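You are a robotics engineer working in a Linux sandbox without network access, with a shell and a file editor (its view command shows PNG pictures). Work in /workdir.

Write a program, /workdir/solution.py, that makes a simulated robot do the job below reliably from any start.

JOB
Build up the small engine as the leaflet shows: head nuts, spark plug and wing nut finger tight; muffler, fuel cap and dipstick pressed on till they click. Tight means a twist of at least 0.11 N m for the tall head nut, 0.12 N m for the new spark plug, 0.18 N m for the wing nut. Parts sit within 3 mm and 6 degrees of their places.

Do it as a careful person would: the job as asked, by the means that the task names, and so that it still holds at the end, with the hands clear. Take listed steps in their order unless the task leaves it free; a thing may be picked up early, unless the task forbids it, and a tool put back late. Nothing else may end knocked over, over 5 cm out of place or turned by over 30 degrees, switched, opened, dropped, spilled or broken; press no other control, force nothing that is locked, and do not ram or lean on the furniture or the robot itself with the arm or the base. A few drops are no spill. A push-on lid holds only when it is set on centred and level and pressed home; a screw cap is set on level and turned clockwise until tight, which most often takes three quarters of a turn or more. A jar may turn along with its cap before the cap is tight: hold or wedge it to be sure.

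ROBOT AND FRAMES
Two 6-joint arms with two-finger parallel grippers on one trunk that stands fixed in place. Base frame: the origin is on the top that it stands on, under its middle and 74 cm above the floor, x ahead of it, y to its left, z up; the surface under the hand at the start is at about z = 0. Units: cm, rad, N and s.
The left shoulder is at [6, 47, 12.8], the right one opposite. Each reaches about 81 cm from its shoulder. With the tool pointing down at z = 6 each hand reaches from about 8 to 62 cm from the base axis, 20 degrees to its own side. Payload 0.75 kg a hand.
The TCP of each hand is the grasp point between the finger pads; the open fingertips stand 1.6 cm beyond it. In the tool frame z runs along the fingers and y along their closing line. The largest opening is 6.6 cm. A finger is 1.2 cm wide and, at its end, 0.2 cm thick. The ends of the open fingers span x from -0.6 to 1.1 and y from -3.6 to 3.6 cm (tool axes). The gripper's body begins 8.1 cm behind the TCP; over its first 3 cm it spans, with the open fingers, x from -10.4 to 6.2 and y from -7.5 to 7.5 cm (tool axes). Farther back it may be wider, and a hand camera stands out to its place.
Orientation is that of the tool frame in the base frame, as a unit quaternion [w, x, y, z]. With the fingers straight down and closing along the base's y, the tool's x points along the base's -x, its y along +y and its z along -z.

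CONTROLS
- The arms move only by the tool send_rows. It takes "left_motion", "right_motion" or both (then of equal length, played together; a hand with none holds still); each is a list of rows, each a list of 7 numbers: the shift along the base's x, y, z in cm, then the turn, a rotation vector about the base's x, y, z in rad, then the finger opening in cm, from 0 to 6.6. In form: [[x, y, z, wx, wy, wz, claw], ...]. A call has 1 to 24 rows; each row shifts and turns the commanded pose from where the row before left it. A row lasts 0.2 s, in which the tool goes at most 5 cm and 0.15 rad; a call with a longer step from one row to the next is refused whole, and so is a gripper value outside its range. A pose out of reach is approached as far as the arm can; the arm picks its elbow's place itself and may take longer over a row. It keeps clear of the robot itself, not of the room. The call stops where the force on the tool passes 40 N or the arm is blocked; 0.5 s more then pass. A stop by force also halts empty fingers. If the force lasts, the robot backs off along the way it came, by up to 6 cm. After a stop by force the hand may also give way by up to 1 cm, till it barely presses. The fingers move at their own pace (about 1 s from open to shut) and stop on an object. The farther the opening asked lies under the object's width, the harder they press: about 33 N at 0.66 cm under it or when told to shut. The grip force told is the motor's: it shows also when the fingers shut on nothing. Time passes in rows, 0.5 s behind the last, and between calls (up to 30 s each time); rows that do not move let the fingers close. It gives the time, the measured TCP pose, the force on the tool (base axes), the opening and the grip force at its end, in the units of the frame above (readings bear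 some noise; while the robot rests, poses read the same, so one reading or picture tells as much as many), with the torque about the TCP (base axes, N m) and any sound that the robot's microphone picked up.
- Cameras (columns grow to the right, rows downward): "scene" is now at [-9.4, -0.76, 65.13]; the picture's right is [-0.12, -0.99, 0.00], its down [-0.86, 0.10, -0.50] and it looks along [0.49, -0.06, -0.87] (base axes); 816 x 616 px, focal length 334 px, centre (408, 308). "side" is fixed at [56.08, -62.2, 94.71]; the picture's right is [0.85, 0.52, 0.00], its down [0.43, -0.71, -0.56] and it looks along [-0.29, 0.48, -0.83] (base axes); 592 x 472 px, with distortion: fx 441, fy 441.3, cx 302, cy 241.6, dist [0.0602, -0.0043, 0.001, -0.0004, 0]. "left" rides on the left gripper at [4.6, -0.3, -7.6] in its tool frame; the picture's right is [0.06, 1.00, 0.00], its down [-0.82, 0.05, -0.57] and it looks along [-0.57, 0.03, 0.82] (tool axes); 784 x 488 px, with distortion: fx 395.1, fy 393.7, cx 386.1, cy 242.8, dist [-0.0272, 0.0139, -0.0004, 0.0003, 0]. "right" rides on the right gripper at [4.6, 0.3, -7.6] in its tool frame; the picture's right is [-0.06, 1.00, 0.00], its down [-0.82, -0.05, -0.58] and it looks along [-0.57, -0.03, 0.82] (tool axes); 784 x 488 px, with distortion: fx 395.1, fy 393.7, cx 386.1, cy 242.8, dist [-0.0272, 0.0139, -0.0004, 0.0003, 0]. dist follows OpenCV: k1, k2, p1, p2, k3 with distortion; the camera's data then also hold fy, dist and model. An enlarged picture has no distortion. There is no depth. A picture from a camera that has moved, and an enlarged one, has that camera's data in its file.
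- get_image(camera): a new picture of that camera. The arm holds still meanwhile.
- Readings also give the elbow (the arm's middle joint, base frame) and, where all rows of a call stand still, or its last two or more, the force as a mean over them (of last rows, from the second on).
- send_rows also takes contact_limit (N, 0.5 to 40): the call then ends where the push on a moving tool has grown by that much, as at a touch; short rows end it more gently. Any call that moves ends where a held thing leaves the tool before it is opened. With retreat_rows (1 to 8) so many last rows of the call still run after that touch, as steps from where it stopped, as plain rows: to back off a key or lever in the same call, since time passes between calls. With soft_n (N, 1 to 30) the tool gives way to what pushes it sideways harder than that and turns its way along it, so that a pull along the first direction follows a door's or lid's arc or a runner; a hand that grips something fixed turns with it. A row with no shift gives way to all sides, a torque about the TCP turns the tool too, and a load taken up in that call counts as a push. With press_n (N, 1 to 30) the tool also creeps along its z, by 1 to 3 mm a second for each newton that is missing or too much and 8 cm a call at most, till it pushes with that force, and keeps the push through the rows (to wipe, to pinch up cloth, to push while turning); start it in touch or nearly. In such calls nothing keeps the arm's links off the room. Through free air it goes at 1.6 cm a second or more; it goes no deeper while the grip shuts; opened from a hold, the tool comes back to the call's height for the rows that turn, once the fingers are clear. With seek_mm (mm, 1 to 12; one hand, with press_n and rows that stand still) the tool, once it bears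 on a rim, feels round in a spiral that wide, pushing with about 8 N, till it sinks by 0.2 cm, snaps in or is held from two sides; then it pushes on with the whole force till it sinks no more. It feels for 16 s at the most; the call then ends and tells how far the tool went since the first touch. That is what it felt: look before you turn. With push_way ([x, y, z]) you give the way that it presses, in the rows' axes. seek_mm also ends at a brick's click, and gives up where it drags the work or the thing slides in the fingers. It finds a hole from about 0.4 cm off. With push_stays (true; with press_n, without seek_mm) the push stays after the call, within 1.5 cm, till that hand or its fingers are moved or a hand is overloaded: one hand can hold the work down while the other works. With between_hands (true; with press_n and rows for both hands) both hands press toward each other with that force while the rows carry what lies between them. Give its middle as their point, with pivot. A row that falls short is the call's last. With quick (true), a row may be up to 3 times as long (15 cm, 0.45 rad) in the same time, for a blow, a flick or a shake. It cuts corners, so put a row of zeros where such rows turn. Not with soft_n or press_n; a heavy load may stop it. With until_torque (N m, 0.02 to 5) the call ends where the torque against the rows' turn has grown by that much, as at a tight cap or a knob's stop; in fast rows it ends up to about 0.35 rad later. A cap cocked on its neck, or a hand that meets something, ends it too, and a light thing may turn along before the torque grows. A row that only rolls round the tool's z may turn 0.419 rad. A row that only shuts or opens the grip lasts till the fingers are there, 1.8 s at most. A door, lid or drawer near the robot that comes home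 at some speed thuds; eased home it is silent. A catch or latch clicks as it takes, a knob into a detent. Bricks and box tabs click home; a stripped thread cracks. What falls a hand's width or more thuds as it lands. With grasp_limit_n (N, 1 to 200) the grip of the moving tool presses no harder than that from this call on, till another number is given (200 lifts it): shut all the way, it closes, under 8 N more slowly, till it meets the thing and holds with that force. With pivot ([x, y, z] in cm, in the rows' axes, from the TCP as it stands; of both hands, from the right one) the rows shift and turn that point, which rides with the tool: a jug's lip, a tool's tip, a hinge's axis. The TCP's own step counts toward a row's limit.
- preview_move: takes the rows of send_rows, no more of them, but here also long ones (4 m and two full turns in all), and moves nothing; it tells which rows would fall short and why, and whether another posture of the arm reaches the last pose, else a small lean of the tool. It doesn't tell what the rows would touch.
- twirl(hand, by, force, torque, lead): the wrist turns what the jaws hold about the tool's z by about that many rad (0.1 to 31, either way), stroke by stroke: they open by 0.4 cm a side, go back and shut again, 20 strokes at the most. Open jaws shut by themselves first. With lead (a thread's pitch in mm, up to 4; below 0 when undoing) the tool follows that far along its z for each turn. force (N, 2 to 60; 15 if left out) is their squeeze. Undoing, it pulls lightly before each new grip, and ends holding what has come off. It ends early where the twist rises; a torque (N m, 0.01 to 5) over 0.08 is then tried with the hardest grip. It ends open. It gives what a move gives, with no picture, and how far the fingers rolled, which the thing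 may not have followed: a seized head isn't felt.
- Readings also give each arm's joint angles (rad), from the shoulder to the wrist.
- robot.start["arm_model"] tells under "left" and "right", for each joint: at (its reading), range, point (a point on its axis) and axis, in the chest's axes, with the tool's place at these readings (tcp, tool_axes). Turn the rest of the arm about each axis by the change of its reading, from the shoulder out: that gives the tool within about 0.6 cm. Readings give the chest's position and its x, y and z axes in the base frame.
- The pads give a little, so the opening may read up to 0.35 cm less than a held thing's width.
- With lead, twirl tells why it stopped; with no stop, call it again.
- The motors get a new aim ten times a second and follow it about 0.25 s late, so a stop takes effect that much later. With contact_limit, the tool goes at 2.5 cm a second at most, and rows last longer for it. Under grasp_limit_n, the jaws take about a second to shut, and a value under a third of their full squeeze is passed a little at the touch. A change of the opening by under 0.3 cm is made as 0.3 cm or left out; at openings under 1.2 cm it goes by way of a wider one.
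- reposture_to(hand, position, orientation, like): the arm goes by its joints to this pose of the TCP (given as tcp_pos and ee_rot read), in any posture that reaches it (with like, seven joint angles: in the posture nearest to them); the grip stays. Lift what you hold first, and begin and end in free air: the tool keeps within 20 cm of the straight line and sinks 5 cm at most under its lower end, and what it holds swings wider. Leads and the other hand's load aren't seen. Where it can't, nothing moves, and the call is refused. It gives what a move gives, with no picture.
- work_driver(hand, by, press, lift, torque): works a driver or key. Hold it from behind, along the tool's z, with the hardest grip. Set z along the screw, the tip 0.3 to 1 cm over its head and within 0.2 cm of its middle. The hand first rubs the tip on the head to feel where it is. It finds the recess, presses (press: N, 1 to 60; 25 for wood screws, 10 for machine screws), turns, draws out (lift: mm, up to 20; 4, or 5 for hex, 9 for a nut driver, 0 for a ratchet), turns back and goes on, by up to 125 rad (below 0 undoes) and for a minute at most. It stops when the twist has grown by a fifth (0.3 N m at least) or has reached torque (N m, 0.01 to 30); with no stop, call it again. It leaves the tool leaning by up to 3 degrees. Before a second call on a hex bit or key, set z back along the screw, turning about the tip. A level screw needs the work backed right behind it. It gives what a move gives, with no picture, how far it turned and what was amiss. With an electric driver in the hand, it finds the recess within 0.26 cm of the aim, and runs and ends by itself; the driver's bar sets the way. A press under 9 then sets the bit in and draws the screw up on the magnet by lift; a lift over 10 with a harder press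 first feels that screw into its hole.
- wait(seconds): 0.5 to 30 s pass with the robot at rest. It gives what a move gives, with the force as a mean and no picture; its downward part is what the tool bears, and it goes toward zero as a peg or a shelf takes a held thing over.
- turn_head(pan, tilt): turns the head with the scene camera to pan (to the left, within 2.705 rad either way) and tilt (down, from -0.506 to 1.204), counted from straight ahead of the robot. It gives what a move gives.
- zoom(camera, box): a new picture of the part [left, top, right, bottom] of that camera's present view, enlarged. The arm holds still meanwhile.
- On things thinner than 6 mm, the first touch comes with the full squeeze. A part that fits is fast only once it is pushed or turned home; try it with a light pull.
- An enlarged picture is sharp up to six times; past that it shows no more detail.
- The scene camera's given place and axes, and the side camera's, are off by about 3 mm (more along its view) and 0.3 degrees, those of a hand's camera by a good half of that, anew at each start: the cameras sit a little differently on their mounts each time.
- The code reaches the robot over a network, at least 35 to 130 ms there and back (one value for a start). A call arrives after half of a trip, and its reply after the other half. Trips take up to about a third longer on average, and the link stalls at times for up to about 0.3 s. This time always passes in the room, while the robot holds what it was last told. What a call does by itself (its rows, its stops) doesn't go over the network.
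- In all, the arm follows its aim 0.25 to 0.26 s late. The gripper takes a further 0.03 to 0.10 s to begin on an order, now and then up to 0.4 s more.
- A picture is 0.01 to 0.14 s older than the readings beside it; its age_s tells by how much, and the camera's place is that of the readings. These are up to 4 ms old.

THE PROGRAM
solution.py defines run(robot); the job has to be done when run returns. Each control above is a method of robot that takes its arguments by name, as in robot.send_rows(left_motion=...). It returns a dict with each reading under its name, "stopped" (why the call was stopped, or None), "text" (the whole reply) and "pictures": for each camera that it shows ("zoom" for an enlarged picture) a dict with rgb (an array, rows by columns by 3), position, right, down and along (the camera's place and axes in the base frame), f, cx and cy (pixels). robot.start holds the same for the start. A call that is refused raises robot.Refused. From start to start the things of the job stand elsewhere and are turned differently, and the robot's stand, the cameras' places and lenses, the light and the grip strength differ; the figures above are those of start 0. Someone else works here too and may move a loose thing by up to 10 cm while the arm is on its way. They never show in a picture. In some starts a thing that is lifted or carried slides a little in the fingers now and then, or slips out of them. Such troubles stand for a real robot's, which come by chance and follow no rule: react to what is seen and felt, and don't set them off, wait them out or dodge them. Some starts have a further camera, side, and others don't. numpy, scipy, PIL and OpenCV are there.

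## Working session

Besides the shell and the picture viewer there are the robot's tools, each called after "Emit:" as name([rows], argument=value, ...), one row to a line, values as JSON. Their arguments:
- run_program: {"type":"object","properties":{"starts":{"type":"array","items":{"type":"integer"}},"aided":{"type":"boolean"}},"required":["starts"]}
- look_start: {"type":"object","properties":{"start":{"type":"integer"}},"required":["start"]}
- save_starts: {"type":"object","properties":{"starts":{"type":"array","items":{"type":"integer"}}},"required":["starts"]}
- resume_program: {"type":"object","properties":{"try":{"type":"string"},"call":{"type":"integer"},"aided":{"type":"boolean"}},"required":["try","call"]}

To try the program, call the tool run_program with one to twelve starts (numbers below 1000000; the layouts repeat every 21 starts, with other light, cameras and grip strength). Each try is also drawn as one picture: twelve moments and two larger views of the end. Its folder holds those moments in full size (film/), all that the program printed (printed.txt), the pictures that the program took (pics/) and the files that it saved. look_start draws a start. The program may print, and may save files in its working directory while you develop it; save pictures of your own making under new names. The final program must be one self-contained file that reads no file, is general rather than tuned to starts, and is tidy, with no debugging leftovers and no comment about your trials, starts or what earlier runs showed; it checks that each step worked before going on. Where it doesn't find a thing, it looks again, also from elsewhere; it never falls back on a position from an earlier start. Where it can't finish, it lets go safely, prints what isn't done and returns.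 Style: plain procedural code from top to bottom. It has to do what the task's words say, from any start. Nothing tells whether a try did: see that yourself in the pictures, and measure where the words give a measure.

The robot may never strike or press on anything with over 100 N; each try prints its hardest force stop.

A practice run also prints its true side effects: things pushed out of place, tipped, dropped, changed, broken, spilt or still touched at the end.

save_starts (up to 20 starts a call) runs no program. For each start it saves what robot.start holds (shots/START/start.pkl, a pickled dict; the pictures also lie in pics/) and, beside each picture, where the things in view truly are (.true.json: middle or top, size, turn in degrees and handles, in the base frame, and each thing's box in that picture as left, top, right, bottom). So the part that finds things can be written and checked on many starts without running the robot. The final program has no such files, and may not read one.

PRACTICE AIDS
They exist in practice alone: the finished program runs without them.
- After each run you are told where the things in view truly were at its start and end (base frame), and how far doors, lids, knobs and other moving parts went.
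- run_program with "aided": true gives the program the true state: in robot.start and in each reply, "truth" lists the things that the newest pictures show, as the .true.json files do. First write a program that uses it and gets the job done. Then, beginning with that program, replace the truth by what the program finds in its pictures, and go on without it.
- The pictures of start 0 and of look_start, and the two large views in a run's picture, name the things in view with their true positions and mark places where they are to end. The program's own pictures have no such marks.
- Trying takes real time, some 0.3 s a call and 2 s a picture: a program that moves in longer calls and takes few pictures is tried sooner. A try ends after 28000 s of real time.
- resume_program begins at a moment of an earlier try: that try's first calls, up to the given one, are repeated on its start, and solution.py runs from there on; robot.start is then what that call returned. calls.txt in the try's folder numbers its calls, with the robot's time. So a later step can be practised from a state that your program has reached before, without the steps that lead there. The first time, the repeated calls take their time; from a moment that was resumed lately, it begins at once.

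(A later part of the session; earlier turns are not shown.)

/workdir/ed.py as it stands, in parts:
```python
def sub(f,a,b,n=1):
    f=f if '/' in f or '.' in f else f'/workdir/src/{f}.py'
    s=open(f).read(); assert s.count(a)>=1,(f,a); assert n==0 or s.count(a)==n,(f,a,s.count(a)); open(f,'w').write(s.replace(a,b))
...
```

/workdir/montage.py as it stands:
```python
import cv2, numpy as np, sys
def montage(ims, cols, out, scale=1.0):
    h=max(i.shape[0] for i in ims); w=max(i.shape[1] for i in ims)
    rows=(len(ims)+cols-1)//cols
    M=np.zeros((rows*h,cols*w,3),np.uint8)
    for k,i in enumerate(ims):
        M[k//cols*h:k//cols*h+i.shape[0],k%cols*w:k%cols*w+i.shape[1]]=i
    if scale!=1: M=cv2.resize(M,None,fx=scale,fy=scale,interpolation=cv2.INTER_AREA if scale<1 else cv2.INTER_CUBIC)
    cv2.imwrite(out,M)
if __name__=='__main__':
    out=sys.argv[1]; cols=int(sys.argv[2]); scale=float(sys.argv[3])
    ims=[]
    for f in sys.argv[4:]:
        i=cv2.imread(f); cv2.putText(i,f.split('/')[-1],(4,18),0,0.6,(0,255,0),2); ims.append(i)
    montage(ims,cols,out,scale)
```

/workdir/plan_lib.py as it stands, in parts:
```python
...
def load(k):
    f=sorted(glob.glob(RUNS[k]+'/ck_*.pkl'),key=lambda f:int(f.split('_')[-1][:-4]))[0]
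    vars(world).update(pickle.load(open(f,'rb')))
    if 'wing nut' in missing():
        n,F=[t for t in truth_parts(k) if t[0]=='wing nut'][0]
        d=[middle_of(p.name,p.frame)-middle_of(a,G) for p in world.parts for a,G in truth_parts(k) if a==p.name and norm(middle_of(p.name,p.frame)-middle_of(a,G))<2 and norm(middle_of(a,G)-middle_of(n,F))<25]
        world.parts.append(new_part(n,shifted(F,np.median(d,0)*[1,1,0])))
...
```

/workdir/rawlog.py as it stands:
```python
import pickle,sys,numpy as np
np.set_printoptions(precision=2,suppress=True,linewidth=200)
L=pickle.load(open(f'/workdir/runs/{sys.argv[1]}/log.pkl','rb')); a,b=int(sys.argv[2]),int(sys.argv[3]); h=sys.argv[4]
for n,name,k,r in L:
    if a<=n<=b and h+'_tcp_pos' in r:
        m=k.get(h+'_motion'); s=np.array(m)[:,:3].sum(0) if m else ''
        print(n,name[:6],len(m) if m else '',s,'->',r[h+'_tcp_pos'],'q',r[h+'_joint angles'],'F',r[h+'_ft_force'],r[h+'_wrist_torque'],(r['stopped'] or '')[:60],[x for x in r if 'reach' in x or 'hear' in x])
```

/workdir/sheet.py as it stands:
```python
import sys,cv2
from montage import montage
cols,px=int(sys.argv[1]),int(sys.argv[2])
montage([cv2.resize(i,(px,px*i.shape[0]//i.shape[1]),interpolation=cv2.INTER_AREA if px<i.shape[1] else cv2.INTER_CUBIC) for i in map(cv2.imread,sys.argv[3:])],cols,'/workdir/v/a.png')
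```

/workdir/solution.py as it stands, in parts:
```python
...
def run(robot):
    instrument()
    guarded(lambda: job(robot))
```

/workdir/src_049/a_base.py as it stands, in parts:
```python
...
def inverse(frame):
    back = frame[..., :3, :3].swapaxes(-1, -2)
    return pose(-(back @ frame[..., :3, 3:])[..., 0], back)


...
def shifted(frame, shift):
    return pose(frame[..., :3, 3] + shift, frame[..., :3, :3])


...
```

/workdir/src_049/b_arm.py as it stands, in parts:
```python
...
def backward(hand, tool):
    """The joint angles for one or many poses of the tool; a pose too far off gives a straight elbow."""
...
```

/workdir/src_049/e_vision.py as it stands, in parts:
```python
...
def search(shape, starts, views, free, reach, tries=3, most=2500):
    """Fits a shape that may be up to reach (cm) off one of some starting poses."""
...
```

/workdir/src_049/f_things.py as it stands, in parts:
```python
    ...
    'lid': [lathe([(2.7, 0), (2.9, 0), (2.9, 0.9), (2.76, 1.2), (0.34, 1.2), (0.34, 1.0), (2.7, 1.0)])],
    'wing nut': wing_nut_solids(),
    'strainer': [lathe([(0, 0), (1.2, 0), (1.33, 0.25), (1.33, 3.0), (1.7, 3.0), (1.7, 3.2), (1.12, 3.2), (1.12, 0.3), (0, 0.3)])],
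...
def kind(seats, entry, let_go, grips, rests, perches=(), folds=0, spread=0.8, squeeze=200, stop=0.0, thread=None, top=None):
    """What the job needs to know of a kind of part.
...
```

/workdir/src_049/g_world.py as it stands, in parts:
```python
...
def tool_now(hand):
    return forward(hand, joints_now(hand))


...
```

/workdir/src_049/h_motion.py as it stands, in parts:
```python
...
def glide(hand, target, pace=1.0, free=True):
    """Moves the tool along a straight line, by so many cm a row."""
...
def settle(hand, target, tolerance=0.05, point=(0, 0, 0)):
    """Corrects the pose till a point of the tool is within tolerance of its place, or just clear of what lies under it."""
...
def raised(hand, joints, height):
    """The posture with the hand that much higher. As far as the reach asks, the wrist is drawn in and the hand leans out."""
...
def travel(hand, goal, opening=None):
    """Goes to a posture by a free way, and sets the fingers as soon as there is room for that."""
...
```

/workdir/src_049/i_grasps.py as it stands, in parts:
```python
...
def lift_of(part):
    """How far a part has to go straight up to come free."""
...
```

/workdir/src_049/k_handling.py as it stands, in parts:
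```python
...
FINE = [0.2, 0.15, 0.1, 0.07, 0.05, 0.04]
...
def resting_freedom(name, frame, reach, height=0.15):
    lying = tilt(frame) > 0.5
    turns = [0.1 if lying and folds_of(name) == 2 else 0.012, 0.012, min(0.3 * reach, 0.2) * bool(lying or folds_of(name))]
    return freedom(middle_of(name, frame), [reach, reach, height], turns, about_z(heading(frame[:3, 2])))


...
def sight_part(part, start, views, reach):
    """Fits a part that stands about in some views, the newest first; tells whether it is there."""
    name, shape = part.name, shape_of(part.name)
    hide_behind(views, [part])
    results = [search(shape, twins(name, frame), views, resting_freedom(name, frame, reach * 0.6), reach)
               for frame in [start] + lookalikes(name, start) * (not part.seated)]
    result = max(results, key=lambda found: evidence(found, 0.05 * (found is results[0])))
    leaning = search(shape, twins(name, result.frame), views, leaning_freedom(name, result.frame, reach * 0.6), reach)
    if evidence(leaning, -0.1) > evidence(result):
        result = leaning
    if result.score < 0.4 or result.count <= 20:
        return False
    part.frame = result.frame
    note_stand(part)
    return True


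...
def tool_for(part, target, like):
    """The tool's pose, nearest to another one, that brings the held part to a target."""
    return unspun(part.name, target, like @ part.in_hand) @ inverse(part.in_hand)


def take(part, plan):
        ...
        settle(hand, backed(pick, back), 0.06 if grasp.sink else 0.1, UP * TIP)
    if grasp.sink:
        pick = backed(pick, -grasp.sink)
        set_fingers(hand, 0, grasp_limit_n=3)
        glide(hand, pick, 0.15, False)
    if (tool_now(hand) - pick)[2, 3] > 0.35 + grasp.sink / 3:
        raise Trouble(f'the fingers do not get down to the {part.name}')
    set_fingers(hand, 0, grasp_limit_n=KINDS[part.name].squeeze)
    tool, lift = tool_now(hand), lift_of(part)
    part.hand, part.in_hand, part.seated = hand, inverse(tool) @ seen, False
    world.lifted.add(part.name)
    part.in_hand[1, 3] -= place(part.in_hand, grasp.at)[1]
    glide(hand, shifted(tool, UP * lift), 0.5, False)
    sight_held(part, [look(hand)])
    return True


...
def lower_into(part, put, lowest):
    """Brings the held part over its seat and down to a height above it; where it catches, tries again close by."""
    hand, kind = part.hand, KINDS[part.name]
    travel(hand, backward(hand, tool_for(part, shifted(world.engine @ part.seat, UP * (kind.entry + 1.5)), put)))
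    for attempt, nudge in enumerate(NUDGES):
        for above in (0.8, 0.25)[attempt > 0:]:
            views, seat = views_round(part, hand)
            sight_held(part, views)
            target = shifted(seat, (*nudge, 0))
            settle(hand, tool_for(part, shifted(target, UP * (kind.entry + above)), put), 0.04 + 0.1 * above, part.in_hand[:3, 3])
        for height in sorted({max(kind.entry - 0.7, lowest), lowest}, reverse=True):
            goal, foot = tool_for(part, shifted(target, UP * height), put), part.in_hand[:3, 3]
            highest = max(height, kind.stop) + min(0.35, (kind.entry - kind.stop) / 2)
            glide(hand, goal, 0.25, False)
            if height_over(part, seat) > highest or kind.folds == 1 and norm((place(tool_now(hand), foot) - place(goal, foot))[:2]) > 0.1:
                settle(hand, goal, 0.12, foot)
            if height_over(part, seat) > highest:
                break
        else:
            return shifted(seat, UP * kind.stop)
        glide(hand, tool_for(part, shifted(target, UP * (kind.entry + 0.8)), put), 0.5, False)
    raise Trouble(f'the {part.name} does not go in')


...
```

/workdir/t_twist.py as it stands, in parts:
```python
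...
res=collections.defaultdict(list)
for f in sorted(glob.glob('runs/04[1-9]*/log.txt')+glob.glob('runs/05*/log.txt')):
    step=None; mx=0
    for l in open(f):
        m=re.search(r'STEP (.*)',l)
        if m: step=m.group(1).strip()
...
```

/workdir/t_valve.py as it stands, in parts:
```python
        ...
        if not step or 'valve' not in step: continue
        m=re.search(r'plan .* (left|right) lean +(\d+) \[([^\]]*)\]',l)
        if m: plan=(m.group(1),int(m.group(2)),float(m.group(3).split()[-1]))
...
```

```bash
cd /workdir && rm -f v/a.png && python3 sheet.py 4 420 runs/050_start121/ov/0362_* runs/050_start121/ov/0371_* runs/050_start121/ov/0379_* runs/050_start125/ov/0390_* && python3 rawlog.py 050_start121 360 381 left | cut -c1-170
```

```text
360 repost   -> [29.55, 27.09, 6.61] q [0.735, -0.136, 0.0, 2.321, -0.077, 0.731, 0.431] F [0.3, 2.3, -3.3] [-0.1, -0.09, -0.07]  []
361 repost   -> [29.41, 26.85, 6.64] q [0.738, -0.136, 0.0, 2.321, -0.066, 0.73, 0.428] F [-2.0, 0.5, -2.6] [0.12, 0.09, 0.08]  []
363 send_r 3 [ 0.31  0.28 -2.47] -> [30.18, 26.79, 4.87] q [0.723, -0.08, 0.0, 2.334, -0.07, 0.653, 0.414] F [1.2, -0.4, 4.9] [0.08, 0.14, -0.01]  []
364 repost   -> [30.1, 26.8, 4.73] q [0.726, -0.077, 0.0, 2.334, -0.072, 0.653, 0.428] F [-3.7, 6.3, 1.1] [-0.11, -0.06, -0.08]  []
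365 repost   -> [30.05, 26.76, 4.71] q [0.726, -0.075, 0.0, 2.334, -0.068, 0.654, 0.419] F [-3.0, 1.4, -3.1] [-0.07, -0.12, 0.05]  []
366 repost   -> [30.12, 26.81, 4.77] q [0.726, -0.077, 0.0, 2.334, -0.073, 0.654, 0.426] F [4.3, -1.4, -4.5] [0.0, 0.08, -0.08]  []
367 repost   -> [30.23, 26.73, 4.82] q [0.726, -0.077, 0.0, 2.334, -0.075, 0.649, 0.426] F [-1.7, 2.9, 1.4] [0.13, 0.06, -0.09]  []
368 repost   -> [30.15, 26.66, 4.81] q [0.728, -0.077, 0.0, 2.334, -0.075, 0.649, 0.431] F [3.1, -0.5, 2.9] [0.11, 0.14, -0.11]  []
369 repost   -> [30.14, 26.8, 4.8] q [0.728, -0.077, 0.0, 2.334, -0.082, 0.653, 0.433] F [-0.5, 2.6, 1.2] [-0.13, -0.05, -0.08]  []
370 repost   -> [30.08, 26.71, 4.79] q [0.728, -0.077, 0.0, 2.334, -0.073, 0.653, 0.433] F [-3.3, 1.9, -0.5] [0.01, -0.03, -0.01]  []
372 send_r 2 [-0.04  0.27 -1.1 ] -> [30.32, 26.6, 4.09] q [0.728, -0.052, 0.0, 2.335, -0.082, 0.627, 0.433] F [1.4, -1.0, 4.4] [0.07, 0.14, -0.05]  []
373 repost   -> [30.26, 26.65, 4.03] q [0.726, -0.052, 0.0, 2.337, -0.073, 0.627, 0.431] F [1.4, -3.3, 3.9] [0.15, 0.09, 0.06]  []
374 repost   -> [30.33, 26.72, 4.01] q [0.728, -0.052, 0.0, 2.337, -0.093, 0.627, 0.449] F [-0.4, 2.1, 3.2] [0.02, 0.06, -0.05]  []
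375 send_r 3 [0.04 0.04 0.15] -> [30.42, 26.8, 4.03] q [0.724, -0.052, 0.0, 2.337, -0.091, 0.625, 0.442] F [-2.3, 3.5, 1.2] [-0.09, -0.09, -0.14]  []
376 send_r 4 [-0.1   0.06 -0.75] -> [30.56, 26.63, 3.82] q [0.723, -0.044, 0.0, 2.337, -0.084, 0.609, 0.422] F [-1.8, 0.9, 8.9] [0.19, 0.08, -0.08]  []
377 send_r 3 [ 0.34 -0.15  0.56] -> [30.67, 26.61, 3.8] q [0.723, -0.044, 0.0, 2.337, -0.089, 0.606, 0.421] F [1.6, -0.2, 1.9] [0.06, 0.15, 0.06]  []
378 send_r 3 [ 0.23 -0.24  1.56] -> [30.39, 26.77, 4.6] q [0.723, -0.065, 0.0, 2.325, -0.077, 0.653, 0.405] F [0.3, -1.6, -8.6] [0.07, 0.04, -0.02]  []
380 send_r 23 [-15.09 -25.6    1.42] -> [28.63, 28.0, 12.57] q [0.728, -0.286, 0.0, 2.241, -0.052, 0.962, 0.37] F [2.5, -0.1, 1.5] [0.05, 0.12, -0.08] stopped in row 4 (l
381 repost   -> [28.63, 28.0, 12.57] q [0.728, -0.286, 0.0, 2.241, -0.052, 0.962, 0.37] F [-1.7, 0.6, -1.8] [-0.06, -0.09, 0.02]  []
```

View /workdir/v/a.png

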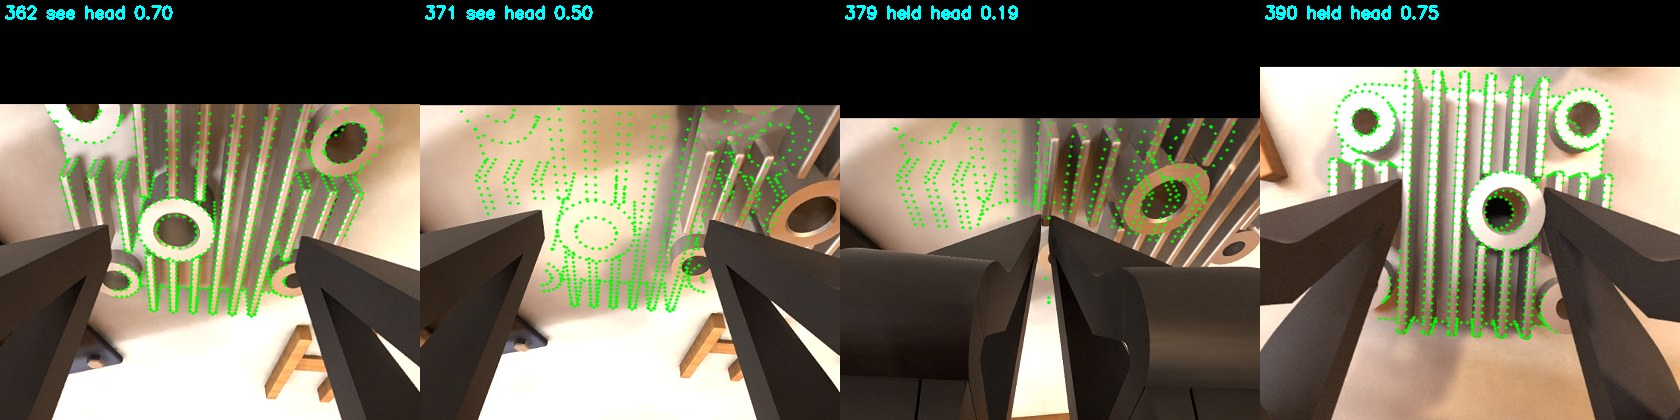

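```bash
cd /workdir && cat > t_loss.py <<'E'
import glob,re,collections,subprocess
carry=collections.Counter()
for f in sorted(glob.glob('runs/03[2-9]*/log.txt')+glob.glob('runs/04[018]*/log.txt')+glob.glob('runs/05*/log.txt')):
    step=None; plan=None; held=None
    for l in open(f):
        m=re.search(r'STEP (.*)',l)
        if m: step=m.group(1).strip()
        m=re.search(r'plan .* (left|right) lean +(\d+) \[([^\]]*)\]',l)
        if m: plan=m.group(2)
        if 'revise ' in l: carry[step]+=1
        m=re.search(r'^\[(\d+)\|.*row (\d+) \((\w+) hand\): the held thing left',l)
        if m and not (step=='wing nut' and m.group(2)=='1'):
            r=f.split('/')[1]
            o=subprocess.run(['python3','rawlog.py',r,m.group(1),m.group(1),m.group(3)],capture_output=True,text=True).stdout
            print(r,step,'lean',plan,'call',m.group(1),'row',m.group(2),o[o.find('send_r'):][:62])
print(carry)
E
python3 t_loss.py; SKIP="^    \|^  File\|settle\|blob\|found with\|engine " W=170 ./lg 050_start125 478 560 | head -12
```

```text
036_start1 pan lean 8 call 886 row 5 send_r 16 [ 5.41  7.08 20.45] -> [22.65, -21.08, 10.94] q [1.0
037_start11 head nut lean 120 call 702 row 5 send_r 6 [ -4.34 -10.02   0.9 ] -> [36.54, -18.6, 5.08] q [0.5
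037_start11 head nut lean 113 call 842 row 3 send_r 3 [-3.07 -5.87  1.23] -> [35.5, -20.26, 5.19] q [0.637,
037_start13 head nut lean 75 call 642 row 4 send_r 24 [13.19 26.6  25.97] -> [25.0, -39.58, 5.39] q [0.71,
039_start19 pan lean 0 call 846 row 6 send_r 14 [-3.48 20.28 20.53] -> [26.92, -12.08, 15.54] q [1.0
039_start19 pan lean 0 call 875 row 5 send_r 21 [-7.13 13.65 20.08] -> [29.23, -17.97, 14.88] q [0.8
039_start20 head lean 7 call 370 row 24 send_r 24 [15.73 15.85 19.99] -> [26.64, -3.04, 24.97] q [1.06
039_start20 head nut lean 90 call 857 row 8 send_r 24 [-7.2   5.82 27.59] -> [30.35, -24.97, 9.83] q [0.80
039_start20 lid lean 15 call 1140 row 5 send_r 16 [-3.17  6.3  19.1 ] -> [32.07, -25.54, 11.66] q [0.5
039_start23 lid lean 0 call 1011 row 8 send_r 19 [-3.23 41.31 19.85] -> [38.31, -32.21, 13.17] q [0.4
039_start26 head lean 0 call 408 row 9 send_r 24 [ 9.25 -6.85 24.18] -> [16.53, -0.69, 15.68] q [1.32
050_start118 intake valve lean 45 call 80 row 6 send_r 24 [ 4.03 33.02 20.91] -> [30.04, -42.77, 10.93] q [0.5
050_start118 head nut lean 75 call 732 row 5 send_r 24 [11.62 23.89 29.15] -> [26.52, -38.73, 6.48] q [0.74
050_start121 head lean 15 call 380 row 4 send_r 23 [-15.09 -25.6    1.42] -> [28.63, 28.0, 12.57] q [0.
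050_start124 head nut lean 52 call 395 row 1 send_r 24 [ 2.82 23.17 16.7 ] -> [31.41, -35.58, 2.95] q [-0.0
050_start125 head lean 30 call 311 row 6 send_r 24 [-34.03 -20.42  18.09] -> [51.42, 11.85, 18.86] q [0
050_start125 head lean 30 call 392 row 15 send_r 15 [-11.1  -15.31   3.49] -> [26.08, -3.4, 24.49] q [1.
050_start125 head nut lean 82 call 648 row 5 send_r 24 [10.83 15.86 18.86] -> [25.69, -31.27, 10.82] q [0.6
Counter({'head nut': 101, 'dowel sleeve': 43, 'intake valve': 31, 'muffler': 29, 'exhaust valve': 28, 'head': 26, 'wing nut': 26, 'gasket': 23, 'spark plug': 21, 'pan': 21, 'element': 21, 'lid': 21, 'strainer': 21, 'fuel cap': 21, 'dipstick': 21})
[530|617s] survey: dipstick[42 -30] spark plug[42 -25] muffler[21 33] element[6 -10] pan[27 -44] fuel cap[2 33] lid[26 -20] head nut[16 -28] strainer[33 40] head nut[22 -
[530|617s] == checkpoint survey
[535|623s] seated head -0.09 0.73 n 2958 at [0.01 0.04 -0.08] tilt 0.1
[539|626s] seated head -0.09 0.74 n 2974 at [0.03 0.01 -0.12] tilt 0.1
[539|626s] truth []
[539|626s] == checkpoint done head
[539|626s] STEP head nut
[543|626s] plan head nut at [15.5 -29.2 1.1] 3.28 right lean 67 [0. 0. 1.9] [0.9 0.2 2.2 0.1 1.3 2.8] [0.8 0.6 1.1 1.1 1.7 1.3]
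[544|626s] plan head nut at [21.8 -29.2 1.1] 2.79 right lean 75 [0. 0. 1.9] [1. 0.2 2.2 -0.2 1.2 2.8] [1.6 0.2 1.9 -1.6 1. -1.1]
[544|626s] plan head nut at [36.1 -29.5 1.1] 1.96 right lean 67 [0. 0. 1.9] [0.9 0.1 2.3 -0.8 0.7 1.9] [0.8 0.6 1.1 1.1 1.7 1.3]
[544|626s] plan head nut at [32.5 -19.2 1.1] 3.98 right lean 82 [0. 0. 1.9] [0.6 0.2 2.1 0.5 0.7 -2.3] [1.6 0.2 1.9 -1.8 1.1 -0.9]
[544|626s] plan head nut at [36.1 -29.5 1.1] 1.96 right lean 67 [0. 0. 1.9] [0.9 0.1 2.3 -0.8 0.7 1.9] [0.8 0.6 1.1 1.1 1.7 1.3]
```

```bash
cd /workdir && cat src/e_vision.py
```

```text
# ---------------------------------------------------------------- fitting shapes to pictures

RAY_STEPS = np.cumsum(np.r_[np.linspace(0.07, 0.45, 40), np.linspace(0.5, 1.0, 40)])


def make_view(picture, frame=None):
    """A picture with its camera; hulls and things list what may stand in the way."""
    if frame is None:
        axes = np.array([picture['right'], picture['down'], picture['along']]).T
        frame = pose(picture['position'], Rotation.from_matrix(axes).as_matrix())
    return SimpleNamespace(rgb=picture['rgb'], frame=frame, levels={}, hulls=[], things=[],
                           focal=np.array([picture['f'], picture.get('fy', picture['f'])]),
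                           centre=np.array([picture['cx'], picture['cy']]) - 0.5,
                           dist=np.array(picture.get('dist', np.zeros(5)), float),
                           size=np.array(picture['rgb'].shape[1::-1]))


def project(view, points):
    local = place(inverse(view.frame), points)
    depth = np.maximum(local[..., 2], 1e-3)
    x, y = local[..., 0] / depth, local[..., 1] / depth
    k1, k2, p1, p2, _ = view.dist
    r2 = np.minimum(x * x + y * y, 4.0)
    bend = 1 + k1 * r2 + k2 * r2 * r2
    return np.stack([x * bend + 2 * p1 * x * y + p2 * (r2 + 2 * x * x),
                     y * bend + p1 * (r2 + 2 * y * y) + 2 * p2 * x * y], -1) * view.focal + view.centre


def in_picture(view, pixels):
    return ((pixels > 4) & (pixels < view.size - 5)).all(-1)


def shows_in(view, corners):
    """Whether something with these corners may reach into the picture."""
    pixels = project(view, corners)
    return place(inverse(view.frame), corners)[:, 2].max() > 0 and (pixels.max(0) > 0).all() and (pixels.min(0) < view.size).all()


def pixels_per_cm(view, point):
    return view.focal[0] / max(place(inverse(view.frame), point)[2], 1.0)


def level_image(view, level):
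    """The logarithm of the picture, halved in size so many times."""
    if level not in view.levels:
        view.levels[level] = cv2.pyrDown(level_image(view, level - 1)) if level else \
            cv2.GaussianBlur(np.log(view.rgb.astype(np.float32) + 16), (0, 0), 0.7)
    return view.levels[level]


def sample(image, pixels):
    flat = pixels.reshape(len(pixels), -1, 2).astype(np.float32)
    values = cv2.remap(image, flat, None, cv2.INTER_LINEAR, borderMode=cv2.BORDER_REPLICATE)
    return values.reshape(pixels.shape[:-1] + image.shape[2:])


def hidden_by_shape(shape, frame, points, eye, margin=0.0):
    points, eye = place(inverse(frame), points), place(inverse(frame), eye)
    ways = unit(eye - points)
    ahead = np.einsum('ij,ij->i', shape.middle - points, ways)
    near = norm(points + ways * np.maximum(ahead, 0)[:, None] - shape.middle, axis=1) < shape.size + margin
    if not near.any():
        return near
    start = np.maximum(ahead[near] - shape.size, 0)[:, None]
    steps = np.minimum(start + RAY_STEPS[RAY_STEPS < 2 * shape.size], norm(eye - points[near], axis=1)[:, None])
    rays = points[near, None] + ways[near, None] * steps[..., None]
    near[near] = distance_to(shape, rays).min(1) < margin - 0.2 * shape.step
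    return near


def hidden_by_hull(planes, points, eye):
    height, rate = points @ planes[:, :3].T + planes[:, 3], (eye - points) @ planes[:, :3].T
    cut = -height / np.where(np.abs(rate) < 1e-9, 1e-9, rate)
    return np.where(rate < 0, cut, 0).max(1).clip(0) < np.where(rate >= 0, cut, 1).min(1).clip(max=1)


def unhidden(view, points, margin=0.0):
    """Which of the points the view shows."""
    eye = view.frame[:3, 3]
    seen = in_picture(view, project(view, points))
    for planes in view.hulls:
        seen[seen] = ~hidden_by_hull(planes - [0, 0, 0, margin], points[seen], eye)
    for shape, frame in view.things:
        seen[seen] = ~hidden_by_shape(shape, frame, points[seen], eye, margin)
    return seen


def own_edges(shape, frame, eye, most):
    """Edge samples, in the shape's frame, that the shape itself doesn't hide."""
    eye = place(inverse(frame), eye)
    grazed, real = contour(shape.flanks, eye)
    edges = np.vstack([shape.creases, grazed[real]])
    edges = edges[np.abs(distance_to(shape, edges[:, :3])) < 0.6 * shape.step]
    edges = edges[norm(np.cross(edges[:, 3:], unit(eye - edges[:, :3])), axis=1) > 0.25]
    edges = edges[np.linspace(0, len(edges) - 1, min(len(edges), most)).astype(int)]
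    return edges[~hidden_by_shape(shape, np.eye(4), edges[:, :3], eye)]


def visible_edges(shape, frame, view, most=2500):
    edges = own_edges(shape, frame, view.frame[:3, 3], most)
    return edges[unhidden(view, place(frame, edges[:, :3]))]


def edge_pixels(view, frame, edges):
    """Where edge samples fall in the picture, and their normals there."""
    pixels = project(view, place(frame, edges[:, :3]))
    tangents = unit(project(view, place(frame, edges[:, :3] + 0.01 * edges[:, 3:])) - pixels)
    return pixels, tangents[:, ::-1] * [-1, 1]


def seek_edges(view, pixels, normals, reach):
    """The offset along each normal to the likeliest edge within reach, and how sure that edge is."""
    level = int(np.clip(np.log2(reach / 4), 0, 3))
    pitch = max(reach / 6, 0.5)
    count = int(np.ceil(reach / pitch)) + 2
    offsets = np.arange(-count, count + 1) * pitch
    line = (pixels[:, None] + normals[:, None] * offsets[:, None]) / 2 ** level
    aside = 1.2 * (normals[:, ::-1] * [-1, 1])[:, None]
    image = level_image(view, level)
    before, middle, after = (sample(image, line + k * aside) for k in (-1, 0, 1))
    profile = before + middle + after
    slope = norm(profile[:, 2:] - profile[:, :-2], axis=-1) / (6 * pitch / 2 ** level)
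    askew = norm(after - before, axis=-1)[:, 2:-2] / 2.4
    left, peak, right = slope[:, :-2], slope[:, 1:-1], slope[:, 2:]
    sure = (peak > left) * (peak >= right) * peak ** 2 / (peak ** 2 + 6 * askew ** 2 + 0.035 ** 2)
    merit = sure * peak ** 0.3 * np.exp(-(offsets[2:-2] / reach) ** 2)
    best = np.arange(len(pixels)), merit.argmax(1)
    fine = (left - right)[best] / np.minimum(2 * (left - 2 * peak + right)[best], -1e-9)
    return offsets[2:-2][best[1]] + pitch * fine.clip(-0.5, 0.5), sure[best]


def freedom(pivot, shifts, turns, axes=np.eye(3)):
    """How uncertain a pose is: the spreads along and about three axes through a pivot."""
    twists = np.zeros((6, 6))
    twists[:3, :3], twists[3:, 3:] = axes * shifts, axes * turns
    return SimpleNamespace(pivot=np.array(pivot, float), twists=twists)


def moved(frame, free, amounts):
    twist = free.twists @ amounts
    return shifted(turned(frame, twist[3:], free.pivot), twist[:3])


def edge_rates(view, points, normals, free):
    """How many pixels each point moves along its normal for each of the freedoms."""
    base = project(view, points)
    gradient = np.stack([((project(view, points + 1e-3 * axis) - base) * normals).sum(1) * 1e3
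                         for axis in np.eye(3)], 1)
    return np.c_[gradient, np.cross(points - free.pivot, gradient)] @ free.twists


def fit(shape, start, views, free, reaches, amounts=None, most=2500):
    """Fits a shape's pose to the edges in some views; each reach (cm) gives a finer round."""
    amounts = np.zeros(6) if amounts is None else np.array(amounts, float)
    information, score, count = np.eye(6), 0.0, 0
    for stage, reach in enumerate(reaches):
        frame = moved(start, free, amounts)
        if stage in (0, len(reaches) // 2):
            samples = [(view, visible_edges(shape, frame, view, most)) for view in views]
        rows = []
        for view, edges in samples:
            if len(edges) >= 8:
                points = place(frame, edges[:, :3])
                scale = pixels_per_cm(view, np.median(points, 0))
                span = max(reach * scale, 1.6)
                pixels, normals = edge_pixels(view, frame, edges)
                offsets, sure = seek_edges(view, pixels, normals, span)
                noise = np.hypot(0.3, 0.008 * scale) * np.sqrt(1 + len(edges) / 60) + 0.1 * span
                rows.append(np.c_[edge_rates(view, points, normals, free), offsets, sure,
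                                  np.tile([span, noise, np.hypot(0.8, 0.025 * scale)], (len(edges), 1))])
        if not rows:
            break
        rows = np.vstack(rows)
        rates, (offsets, sure, span, noise, tolerance) = rows[:, :6], rows[:, 6:].T
        change = np.zeros(6)
        for width in (0.7, 0.5, 0.35, 0.3):
            weights = sure / (1 + ((offsets - rates @ change) / (width * span)) ** 2) ** 2 / noise ** 2
            information = np.eye(6) + (rates.T * weights) @ rates
            change = np.linalg.solve(information, (rates.T * weights) @ offsets - amounts)
        amounts += change
        score = np.mean(sure * np.exp(-0.5 * ((offsets - rates @ change) / tolerance) ** 2))
        count = len(rows)
    return SimpleNamespace(frame=moved(start, free, amounts), amounts=amounts, score=score, count=count,
                           free=free, information=information)


def evidence(result, bonus=0.0):
    """How many more of a fit's edge samples match than would by chance."""
    return (result.score + bonus - 0.35) * result.count


def direction_image(view, level):
    """The doubled angle of the edges in the picture, as complex numbers of length one at most."""
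    if ('direction', level) not in view.levels:
        image = level_image(view, level)
        gradient = (cv2.Sobel(image, -1, 1, 0) + 1j * cv2.Sobel(image, -1, 0, 1)) / 8
        doubled = (gradient ** 2).sum(-1) / ((np.abs(gradient) ** 2).sum(-1) + 0.05 ** 2)
        view.levels['direction', level] = cv2.GaussianBlur(
            np.dstack([doubled.real, doubled.imag]), (0, 0), 0.8).view(np.complex64)[..., 0]
    return view.levels['direction', level]


def slide_scores(view, pixels, normals, level, reach):
    """How well edge samples match the picture for each shift up to reach (pixels of that level)."""
    image = direction_image(view, level)
    cells = np.round(pixels / 2 ** level).astype(int)
    low, high = cells.min(0) - reach, cells.max(0) + reach + 1
    patch = cv2.warpAffine(image[..., None].view(np.float32), np.c_[np.eye(2), -low], tuple(high - low),
                           flags=cv2.INTER_NEAREST)
    stencil = np.zeros((*(high - low - 2 * reach)[::-1], 2), np.float32)
    doubled = (normals @ [1, 1j]) ** 2
    np.add.at(stencil, tuple((cells - low - reach).T[::-1]), np.c_[doubled.real, doubled.imag])
    return cv2.matchTemplate(patch, stencil, cv2.TM_CCORR) / len(pixels)


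def best_shifts(scores, level, count):
    """The highest peaks of slide_scores, as (score, shift in pixels)."""
    rows, columns = np.nonzero(scores == cv2.dilate(scores, np.ones((3, 3))))
    order = np.argsort(-scores[rows, columns])[:count]
    return [(scores[rows[k], columns[k]], (np.array([columns[k], rows[k]]) - len(scores) // 2) * 2 ** level)
            for k in order]


def amounts_for_shift(view, point, free, shift):
    """The least unlikely change of pose that moves a point by a shift in the picture."""
    rates = edge_rates(view, np.array([point, point]), np.eye(2), free)
    return rates.T @ np.linalg.solve(rates @ rates.T + np.eye(2), shift)


def search(shape, starts, views, free, reach, tries=3, most=2500):
    """Fits a shape that may be up to reach (cm) off one of some starting poses."""
    grain, guesses = np.clip(shape.size / 30, 0.04, 0.16), []
    for view in views:
        scale, peaks = pixels_per_cm(view, place(starts[0], shape.middle)), []
        level = int(np.clip(round(np.log2(grain * scale)), 0, 3))
        for start in starts:
            edges = visible_edges(shape, start, view, min(most, 1200))
            if len(edges) >= 8:
                scores = slide_scores(view, *edge_pixels(view, start, edges), level, int(reach * scale / 2 ** level) + 1)
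                peaks += [(score, start, shift) for score, shift in best_shifts(scores, level, tries)]
        peaks = sorted(peaks, key=lambda peak: -peak[0])[:tries]
        guesses += [(start, amounts_for_shift(view, place(start, shape.middle), free, shift))
                    for score, start, shift in peaks if score >= 0.65 * peaks[0][0]]
    reaches = (grain * np.array([4, 3, 2, 1.4, 1, 0.7, 0.5])).clip(0.04)
    fits = [fit(shape, start, views, free, reaches, amounts, most) for start, amounts in [*guesses, (starts[0], None)]]
    fullest = max(result.count for result in fits) + 1
    return max(fits, key=lambda result: result.score * (result.count / fullest) ** 0.25 - 0.002 * result.amounts @ result.amounts)
```

```bash
cd /workdir && cat rawlog.py; sed -n 1,60p harness.py
```

```text
import pickle,sys,numpy as np
np.set_printoptions(precision=2,suppress=True,linewidth=200)
L=pickle.load(open(f'/workdir/runs/{sys.argv[1]}/log.pkl','rb')); a,b=int(sys.argv[2]),int(sys.argv[3]); h=sys.argv[4]
for n,name,k,r in L:
    if a<=n<=b and h+'_tcp_pos' in r:
        m=k.get(h+'_motion'); s=np.array(m)[:,:3].sum(0) if m else ''
        print(n,name[:6],len(m) if m else '',s,'->',r[h+'_tcp_pos'],'q',r[h+'_joint angles'],'F',r[h+'_ft_force'],r[h+'_wrist_torque'],(r['stopped'] or '')[:60],[x for x in r if 'reach' in x or 'hear' in x])
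"""Development harness: logs calls, saves overlays and checkpoints. exec'd into dev's globals."""
import os, traceback
class Logged:
    def __init__(s,robot,n=0):
        s.r=robot; s.start=robot.start; s.Refused=robot.Refused; s.n=n; s.truth={}; s.log=[]; s.eat(robot.start); s.verbose=False
    def eat(s,r):
        T=r.get('truth') or []
        if isinstance(T,dict): T=T.get('things',[])
        s.last_truth=T
        for t in T: s.truth[(t['name'],tuple(t['centre']))]=t
    def __getattr__(s,name):
        def call(**k):
            r=getattr(s.r,name)(**k); s.n+=1; s.eat(r)
            s.log.append((s.n,name,k,{a:b for a,b in r.items() if a not in('pictures','truth')}))
            odd=[f'{a}={str(b)[:110]}' for a,b in r.items() if (a=='stopped' and b) or 'out of reach' in a or 'sound' in a or 'hear' in a]
            if odd: say('   !',name,*odd)
            if s.verbose in k: h=[a[:-7] for a in k if 'motion' in a][0]; say('   .',{a:b for a,b in k.items() if 'motion' not in a},r[h+'_tcp_pos'],r[h+'_ft_force'],brief(r))
            return r
        return call
KNOWN=('stopped','text','pictures','truth','time_s','chest position','chest axes','head pan, tilt')
def brief(r):
    return ' '.join(f'{a}={b}' for a,b in r.items() if a not in KNOWN and not a.startswith(('left_','right_')) and 'joints allow' not in a)
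def say(*a):
    with open('log.txt','a') as f: print(f"[{getattr(world,'robot',None) and world.robot.n}|{world.reading['time_s']:.0f}s]" if hasattr(world,'reading') else '',*a,file=f)
def state(h):
    r=world.reading; return f"w={r[h+'_gripper_width']} g={r[h+'_grasp_force']} F={r[h+'_ft_force']} M={r[h+'_wrist_torque']}"
def checkpoint(tag):
    d={k:v for k,v in vars(world).items() if k!='robot'}
    for v in d['lenses'].values(): v.levels={}; v.things=[]
    pickle.dump(d,open(f'ck_{world.robot.n}.pkl','wb')); say('== checkpoint',tag)
def restore(robot,path):
    world.clicked=False; world.lifted=set(); vars(world).update(pickle.load(open(path,'rb'))); world.robot=Logged(robot,int(path.split('ck_')[-1][:-4]))
def snap(tag,view,items,point,half,px=420):
    os.makedirs('ov',exist_ok=True); snap.k+=1
    cv2.imwrite(f'ov/{world.robot.n:04d}_{snap.k%100:02d}_{tag.replace(" ","_")}.jpg',draw(view,items,crop=(point,half,px),gain=1.25,label=f'{world.robot.n} {tag}'),[1,88])
snap.k=0
def keep(tag,**k):
    """Stores a view with its context for work offline."""
    os.makedirs('views',exist_ok=True)
    vs=[SimpleNamespace(**{**vars(v),'levels':{},'things':[],'rgb':cv2.imencode('.jpg',v.rgb,[1,97])[1]}) for v in k.pop('views')]
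    pickle.dump(dict(k,views=vs,things=things(),tag=tag),open(f'views/{world.robot.n:04d}_{tag.replace(" ","_")}.pkl','wb'))
def unkeep(f):
    d=pickle.load(open(f,'rb'))
    for v in d['views']: v.rgb=cv2.imdecode(v.rgb,1)
    return d
def wrap(name):
    def deco(f):
        inner=globals()[name]; globals()[name]=lambda *a,**k: f(inner,*a,**k)
    return deco
LAST=SimpleNamespace(result=None,all=[])
def instrument():
    @wrap('fit')
    def _(f,*a,**k): LAST.result=f(*a,**k); LAST.all=LAST.all[-200:]+[LAST.result]; return LAST.result
    @wrap('search')
    def _(f,*a,**k): LAST.result=f(*a,**k); return LAST.result
    @wrap('sight_engine')
    def _(f,view,reach=0.25):
        E=world.engine; F=view.frame; r=f(view,reach); R=LAST.result
        say(f'  engine {view.camera} score {R.score:.2f} n {R.count} off',place(inverse(E)@R.frame,UP*DECK)-UP*DECK,(difference(E,R.frame)[3:]/DEG).round(1),'' if r is None else f'left {place(inverse(world.engine)@r,UP*DECK)-UP*DECK}')
        if r is None or reach>.5: snap('engine',view,[(shape_of('engine'),view.frame@inverse(F)@R.frame)],place(world.engine,UP*DECK),12,520)
```

```bash
cd /workdir && cat > t_sag.py <<'E'
import glob,re,pickle,collections,numpy as np
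np.set_printoptions(precision=2,suppress=True,linewidth=200)
res=collections.defaultdict(list)
for d in sorted(glob.glob('runs/048*')+glob.glob('runs/050*')):
    L={n:(name,k,r) for n,name,k,r in pickle.load(open(d+'/log.pkl','rb'))}
    step=None; lines=open(d+'/log.txt').read().split('\n')
    for i,l in enumerate(lines):
        m=re.search(r'STEP (.*)',l)
        if m: step=m.group(1).strip()
        m=re.search(r'^\[(\d+)\|.*revise ',l)
        if not m: continue
        n=int(m.group(1))
        # lift call is n-1; the travel follows
        if L[n-1][0]!='send_rows': continue
        h=[a[:-7] for a in L[n-1][1] if 'motion' in a][0]
        lift=L[n-1][2][h+'_tcp_pos'][2]-L[n-2][2][h+'_tcp_pos'][2] if h+'_tcp_pos' in L[n-2][2] else np.nan
        j=n+1
        while j in L and L[j][0]=='send_rows' and h+'_motion' in L[j][1]: j+=1
        end=L[j-1][2]
        # first settle afterwards
        k=j; 
        while k in L and L[k][0] not in('reposture_to',) and k<j+8: k+=1
        if k not in L or L[k][0]!='reposture_to' or end['stopped'] or end[h+'_tcp_pos'][2]<12: continue
        while L[k+1][0]=='reposture_to': k+=1
        res[step].append((lift,end[h+'_tcp_pos'][2]-L[k][2][h+'_tcp_pos'][2]-0.7))
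for s,v in res.items():
    v=np.array(v); print(f'{s:14s}',len(v),'lift',np.nanpercentile(v[:,0],[0,50,100]),'end of travel, against its target',np.percentile(v[:,1],[0,25,50,75,100]))
E
python3 t_sag.py
```

```text
intake valve   26 lift [0.78 0.98 1.14] end of travel, against its target [-0.73 -0.5  -0.28 -0.14  0.12]
exhaust valve  22 lift [0.85 1.02 1.13] end of travel, against its target [-0.56 -0.34 -0.24 -0.15  0.07]
dowel sleeve   42 lift [0.76 1.03 1.31] end of travel, against its target [-0.62 -0.23 -0.09 -0.02  0.83]
gasket         23 lift [1.11 1.41 3.91] end of travel, against its target [-0.8  -0.28 -0.19  0.    0.41]
head           21 lift [0.14 0.74 0.81] end of travel, against its target [-1.54 -1.05 -0.75 -0.59 -0.49]
head nut       87 lift [0.77 1.01 1.25] end of travel, against its target [-0.95 -0.42 -0.3  -0.19  0.25]
spark plug     21 lift [2.22 2.36 2.55] end of travel, against its target [-0.39 -0.28 -0.17 -0.04  0.57]
pan            21 lift [0.47 1.01 1.31] end of travel, against its target [-0.72 -0.29 -0.13 -0.03  0.3 ]
element        21 lift [0.87 0.99 1.86] end of travel, against its target [-0.25 -0.05  0.03  0.16  0.32]
lid            21 lift [0.87 0.97 1.12] end of travel, against its target [-0.32 -0.15 -0.07 -0.02  0.27]
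wing nut       21 lift [0.71 0.99 1.25] end of travel, against its target [-0.68 -0.26 -0.21 -0.16  0.29]
strainer       21 lift [0.9  1.01 1.28] end of travel, against its target [-0.42 -0.19 -0.11 -0.06  0.06]
fuel cap       21 lift [0.84 1.02 1.42] end of travel, against its target [-0.4  -0.18 -0.1  -0.03  0.31]
dipstick       21 lift [4.61 4.81 5.26] end of travel, against its target [-0.85 -0.36 -0.23 -0.05  0.28]
muffler        28 lift [0.8  0.94 1.09] end of travel, against its target [-0.67 -0.56 -0.4  -0.3   0.13]
```

```bash
cd /workdir && cat > t_newest.py <<'E'
import glob,re,collections,numpy as np
rows=[]
for d in sorted(glob.glob('runs/03[6-9]*')+glob.glob('runs/04[018]*')+glob.glob('runs/050*')):
    try: lines=open(d+'/log.txt').read().split('\n')
    except: continue
    prev=None
    for i,l in enumerate(lines):
        if ' plan ' in l or 'STEP' in l: prev=None
        m=re.search(r'^\[(\d+)\|.* part (.*?) (True|False) score (\S+) n (\d+)',l)
        if m:
            s,n=float(m.group(4)),int(m.group(5))
            if prev and n>prev[1]+15 and m.group(3)=='True':
                nxt=next((x for x in lines[i+1:] if 'TROUBLE' in x or 'revise' in x or ' plan ' in x),'')
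                rows.append(((s*n-prev[0]*prev[1])/(n-prev[1]),d[5:],m.group(1),m.group(2),s,n-prev[1],'TROUBLE' in nxt))
            prev=(s,n)
rows.sort(); print(len(rows))
for r in rows[:26]: print(f'{r[0]:.2f}',*r[1:])
E
python3 t_newest.py
```

```text
2162
-0.16 039_start19 120 intake valve 0.43 131 False
0.05 048_start111 921 lid 0.45 139 True
0.05 048_start113 593 head nut 0.4 198 True
0.05 039_start18 294 gasket 0.46 195 False
0.05 050_start121 371 head 0.5 753 True
0.06 048_start105 325 head 0.49 775 True
0.11 040_start1 87 intake valve 0.47 102 False
0.16 040_start3 1022 head nut 0.48 159 False
0.17 039_start26 312 gasket 0.63 206 False
0.18 048_start115 707 head nut 0.52 183 False
0.18 050_start121 115 intake valve 0.49 130 False
0.19 039_start17 615 head nut 0.46 191 True
0.19 040_start3 1232 head nut 0.49 211 True
0.19 037_start13 72 intake valve 0.45 131 False
0.21 036_start3 436 head nut 0.51 210 False
0.22 050_start125 297 head 0.61 808 False
0.22 036_start4 457 head nut 0.54 210 False
0.23 040_start3 960 head nut 0.51 208 False
0.23 036_start3 552 head nut 0.44 171 False
0.25 050_start116 131 intake valve 0.42 125 False
0.26 036_start8 585 head nut 0.52 196 False
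0.26 050_start125 81 intake valve 0.54 136 False
0.27 040_start4 89 intake valve 0.57 114 True
0.27 040_start4 208 exhaust valve 0.63 126 True
0.27 036_start8 1296 muffler 0.48 181 False
0.27 039_start18 957 wing nut 0.49 264 False
```

```bash
cd /workdir && python3 - <<'E'
from ed import *
sub('src/k_handling.py','''    if result.score < 0.4 or result.count <= 20:
        return False
    part.frame = result.frame
''','''    newest = fit(shape, result.frame, views[:1], resting_freedom(name, result.frame, 0.05, 0.05), FINE[2:])
    if len(views) > 1 and newest.count > 20 and newest.score < 0.17:  # it has been moved since the earlier views
        del views[1:]
        return sight_part(part, start, views, reach)
    if result.score < 0.4 or result.count <= 20:
        return False
    part.frame = result.frame
''')
sub('src/k_handling.py','''    tool, lift = tool_now(hand), lift_of(part)
    part.hand, part.in_hand, part.seated = hand, inverse(tool) @ seen, False
''','''    lifted = shifted(tool_now(hand), UP * lift_of(part))
    part.hand, part.in_hand, part.seated = hand, inverse(tool_now(hand)) @ seen, False
''')
sub('src/k_handling.py','''    glide(hand, shifted(tool, UP * lift), 0.5, False)
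''','''    glide(hand, lifted, 0.5, False)
    if (lifted - tool_now(hand))[2, 3] > 0.25:  # the load weighs the arm down
        settle(hand, lifted, 0.15)
''')
sub('src/k_handling.py','''    travel(hand, backward(hand, tool_for(part, shifted(world.engine @ part.seat, UP * (kind.entry + 1.5)), put)))
''','''    over = tool_for(part, shifted(world.engine @ part.seat, UP * (kind.entry + 1.5)), put)
    travel(hand, raised(hand, backward(hand, over), 1.0))
''')
E
sed -n 60,108p harness.py; grep -n "sight_part" src/*.py
```

```text
        if r is None or reach>.5: snap('engine',view,[(shape_of('engine'),view.frame@inverse(F)@R.frame)],place(world.engine,UP*DECK),12,520)
        return r
    @wrap('sight_part')
    def _(f,part,P,views,*a,**k):
        LAST.all=[]; ok=f(part,P,views,*a,**k); R=([r for r in LAST.all if r.frame is part.frame] or [LAST.result])[0]; m=middle_of(part.name,R.frame)
        say(f'  part {part.name} {ok} score {R.score:.2f} n {R.count} off',m-middle_of(part.name,P),(difference(P,unspun(part.name,R.frame,P) if KINDS[part.name].folds!=2 else R.frame)[3:]/DEG).round(1))
        snap(f'see {part.name} {R.score:.2f}',views[0],[(shape_of(part.name),R.frame)],m,shape_of(part.name).size+.6); keep('see '+part.name,views=views,name=part.name,frame=R.frame,start=P); return ok
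    @wrap('sight_seated')
    def _(f,part,*a,**k):
        P=part.frame; h=f(part,*a,**k); R=LAST.result; m=middle_of(part.name,R.frame)
        say(f'  seated {part.name} {h if h is None else round(h,2)} score {R.score:.2f} n {R.count} at',place(inverse(world.engine@part.seat),R.frame[:3,3]),'tilt',round(tilt(R.frame)/DEG,1))
        for v in LAST.views: snap(f'set {part.name} {R.score:.2f}',v,[(shape_of(part.name),R.frame)],m,shape_of(part.name).size+1.2)
        keep('set '+part.name,views=LAST.views,name=part.name,frame=R.frame,start=P,seat=LAST.seat); return h
    @wrap('views_round')
    def _(f,*a,**k): LAST.views,LAST.seat=f(*a,**k); return LAST.views,LAST.seat
    @wrap('fit_engine')
    def _(f,view,reach):
        r=f(view,reach); R=LAST.result
        if view.camera=="scene" or "views_round"==sys._getframe(2).f_code.co_name:
            say(f'  engine side {view.camera} score {R.score:.2f} n {R.count} off',place(inverse(world.engine)@R.frame,UP*DECK)-UP*DECK,(difference(world.engine,R.frame)[3:]/DEG).round(1))
            if r is None: snap('engine',view,[(shape_of('engine'),R.frame)],place(world.engine,UP*DECK),12,520)
        return r
    @wrap('sight_held')
    def _(f,part,views,*a,**k):
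        P=part.in_hand; LAST.all=[]; T=tool_now(part.hand)
        try: f(part,views,*a,**k)
        finally:
            R=min(LAST.all,key=lambda r:norm(r.frame-T@part.in_hand)); Q=inverse(T)@R.frame; m=middle_of(part.name,R.frame)
            say(f'  held {part.name} score {R.score:.2f} ({LAST.all[0].score:.2f}/{LAST.result.score:.2f}) n {R.count} off',middle_of(part.name,Q)-middle_of(part.name,P),(difference(P,unspun(part.name,Q,P))[3:]/DEG).round(1),f'w={width_now(part.hand)}')
            for v in views: snap(f'held {part.name} {R.score:.2f}',v,[(shape_of(part.name),R.frame)],m,shape_of(part.name).size+.8)
            keep('held '+part.name,views=views,name=part.name,frame=R.frame,tool=T,start=T@P)
    @wrap('roll')
    def _(f,hand,angle,opening,*a,**k):
        q=joints_now(hand)[5]; ok=f(hand,angle,opening,*a,**k)
        if opening<2 and (angle>.4 or twist_now(hand)>.19): say(f'  roll {joints_now(hand)[5]-q:.2f}/{angle:.2f} twist {twist_now(hand):.2f} w={width_now(hand)}',place(inverse(world.engine),place(tool_now(hand),UP)),round(180-tilt(tool_now(hand))/DEG,1))
        return ok
    @wrap('plan_move')
    def _(f,part,*a,**k):
        b=f(part,*a,**k)
        if any(part is p for p in world.parts): say(f'  plan {part.name} at',part.frame[:3,3].round(1),f'{b.cost:.2f}',*((b.hand,'lean',round(np.arccos(-b.grasp.tool[2,2])/DEG),b.grasp.at,backward(b.hand,b.pick).round(1),backward(b.hand,b.put).round(1)) if b.cost<1e9 else ()))
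        return b
    @wrap('revised')
    def _(f,part,plan,goals):
        c=difference(plan.put, tool_for(part, goals.frames[plan.goal], plan.put)); say(f'  revise {norm(c[:3]):.2f} {norm(c[3:]):.2f}'); r=f(part,plan,goals)
        if r[0] is not plan.put: say('  REVISED',backward(part.hand,r[0]))
        return r
    @wrap('settle')
    def _(f,hand,target,tolerance=0.05,point=(0,0,0)):
        n=world.robot.n; f(hand,target,tolerance,point); now=tool_now(hand)
src/k_handling.py:61:def sight_part(part, start, views, reach):
src/k_handling.py:74:        return sight_part(part, start, views, reach)
src/k_handling.py:167:        if not sight_part(part, start, views, 1.5):
```

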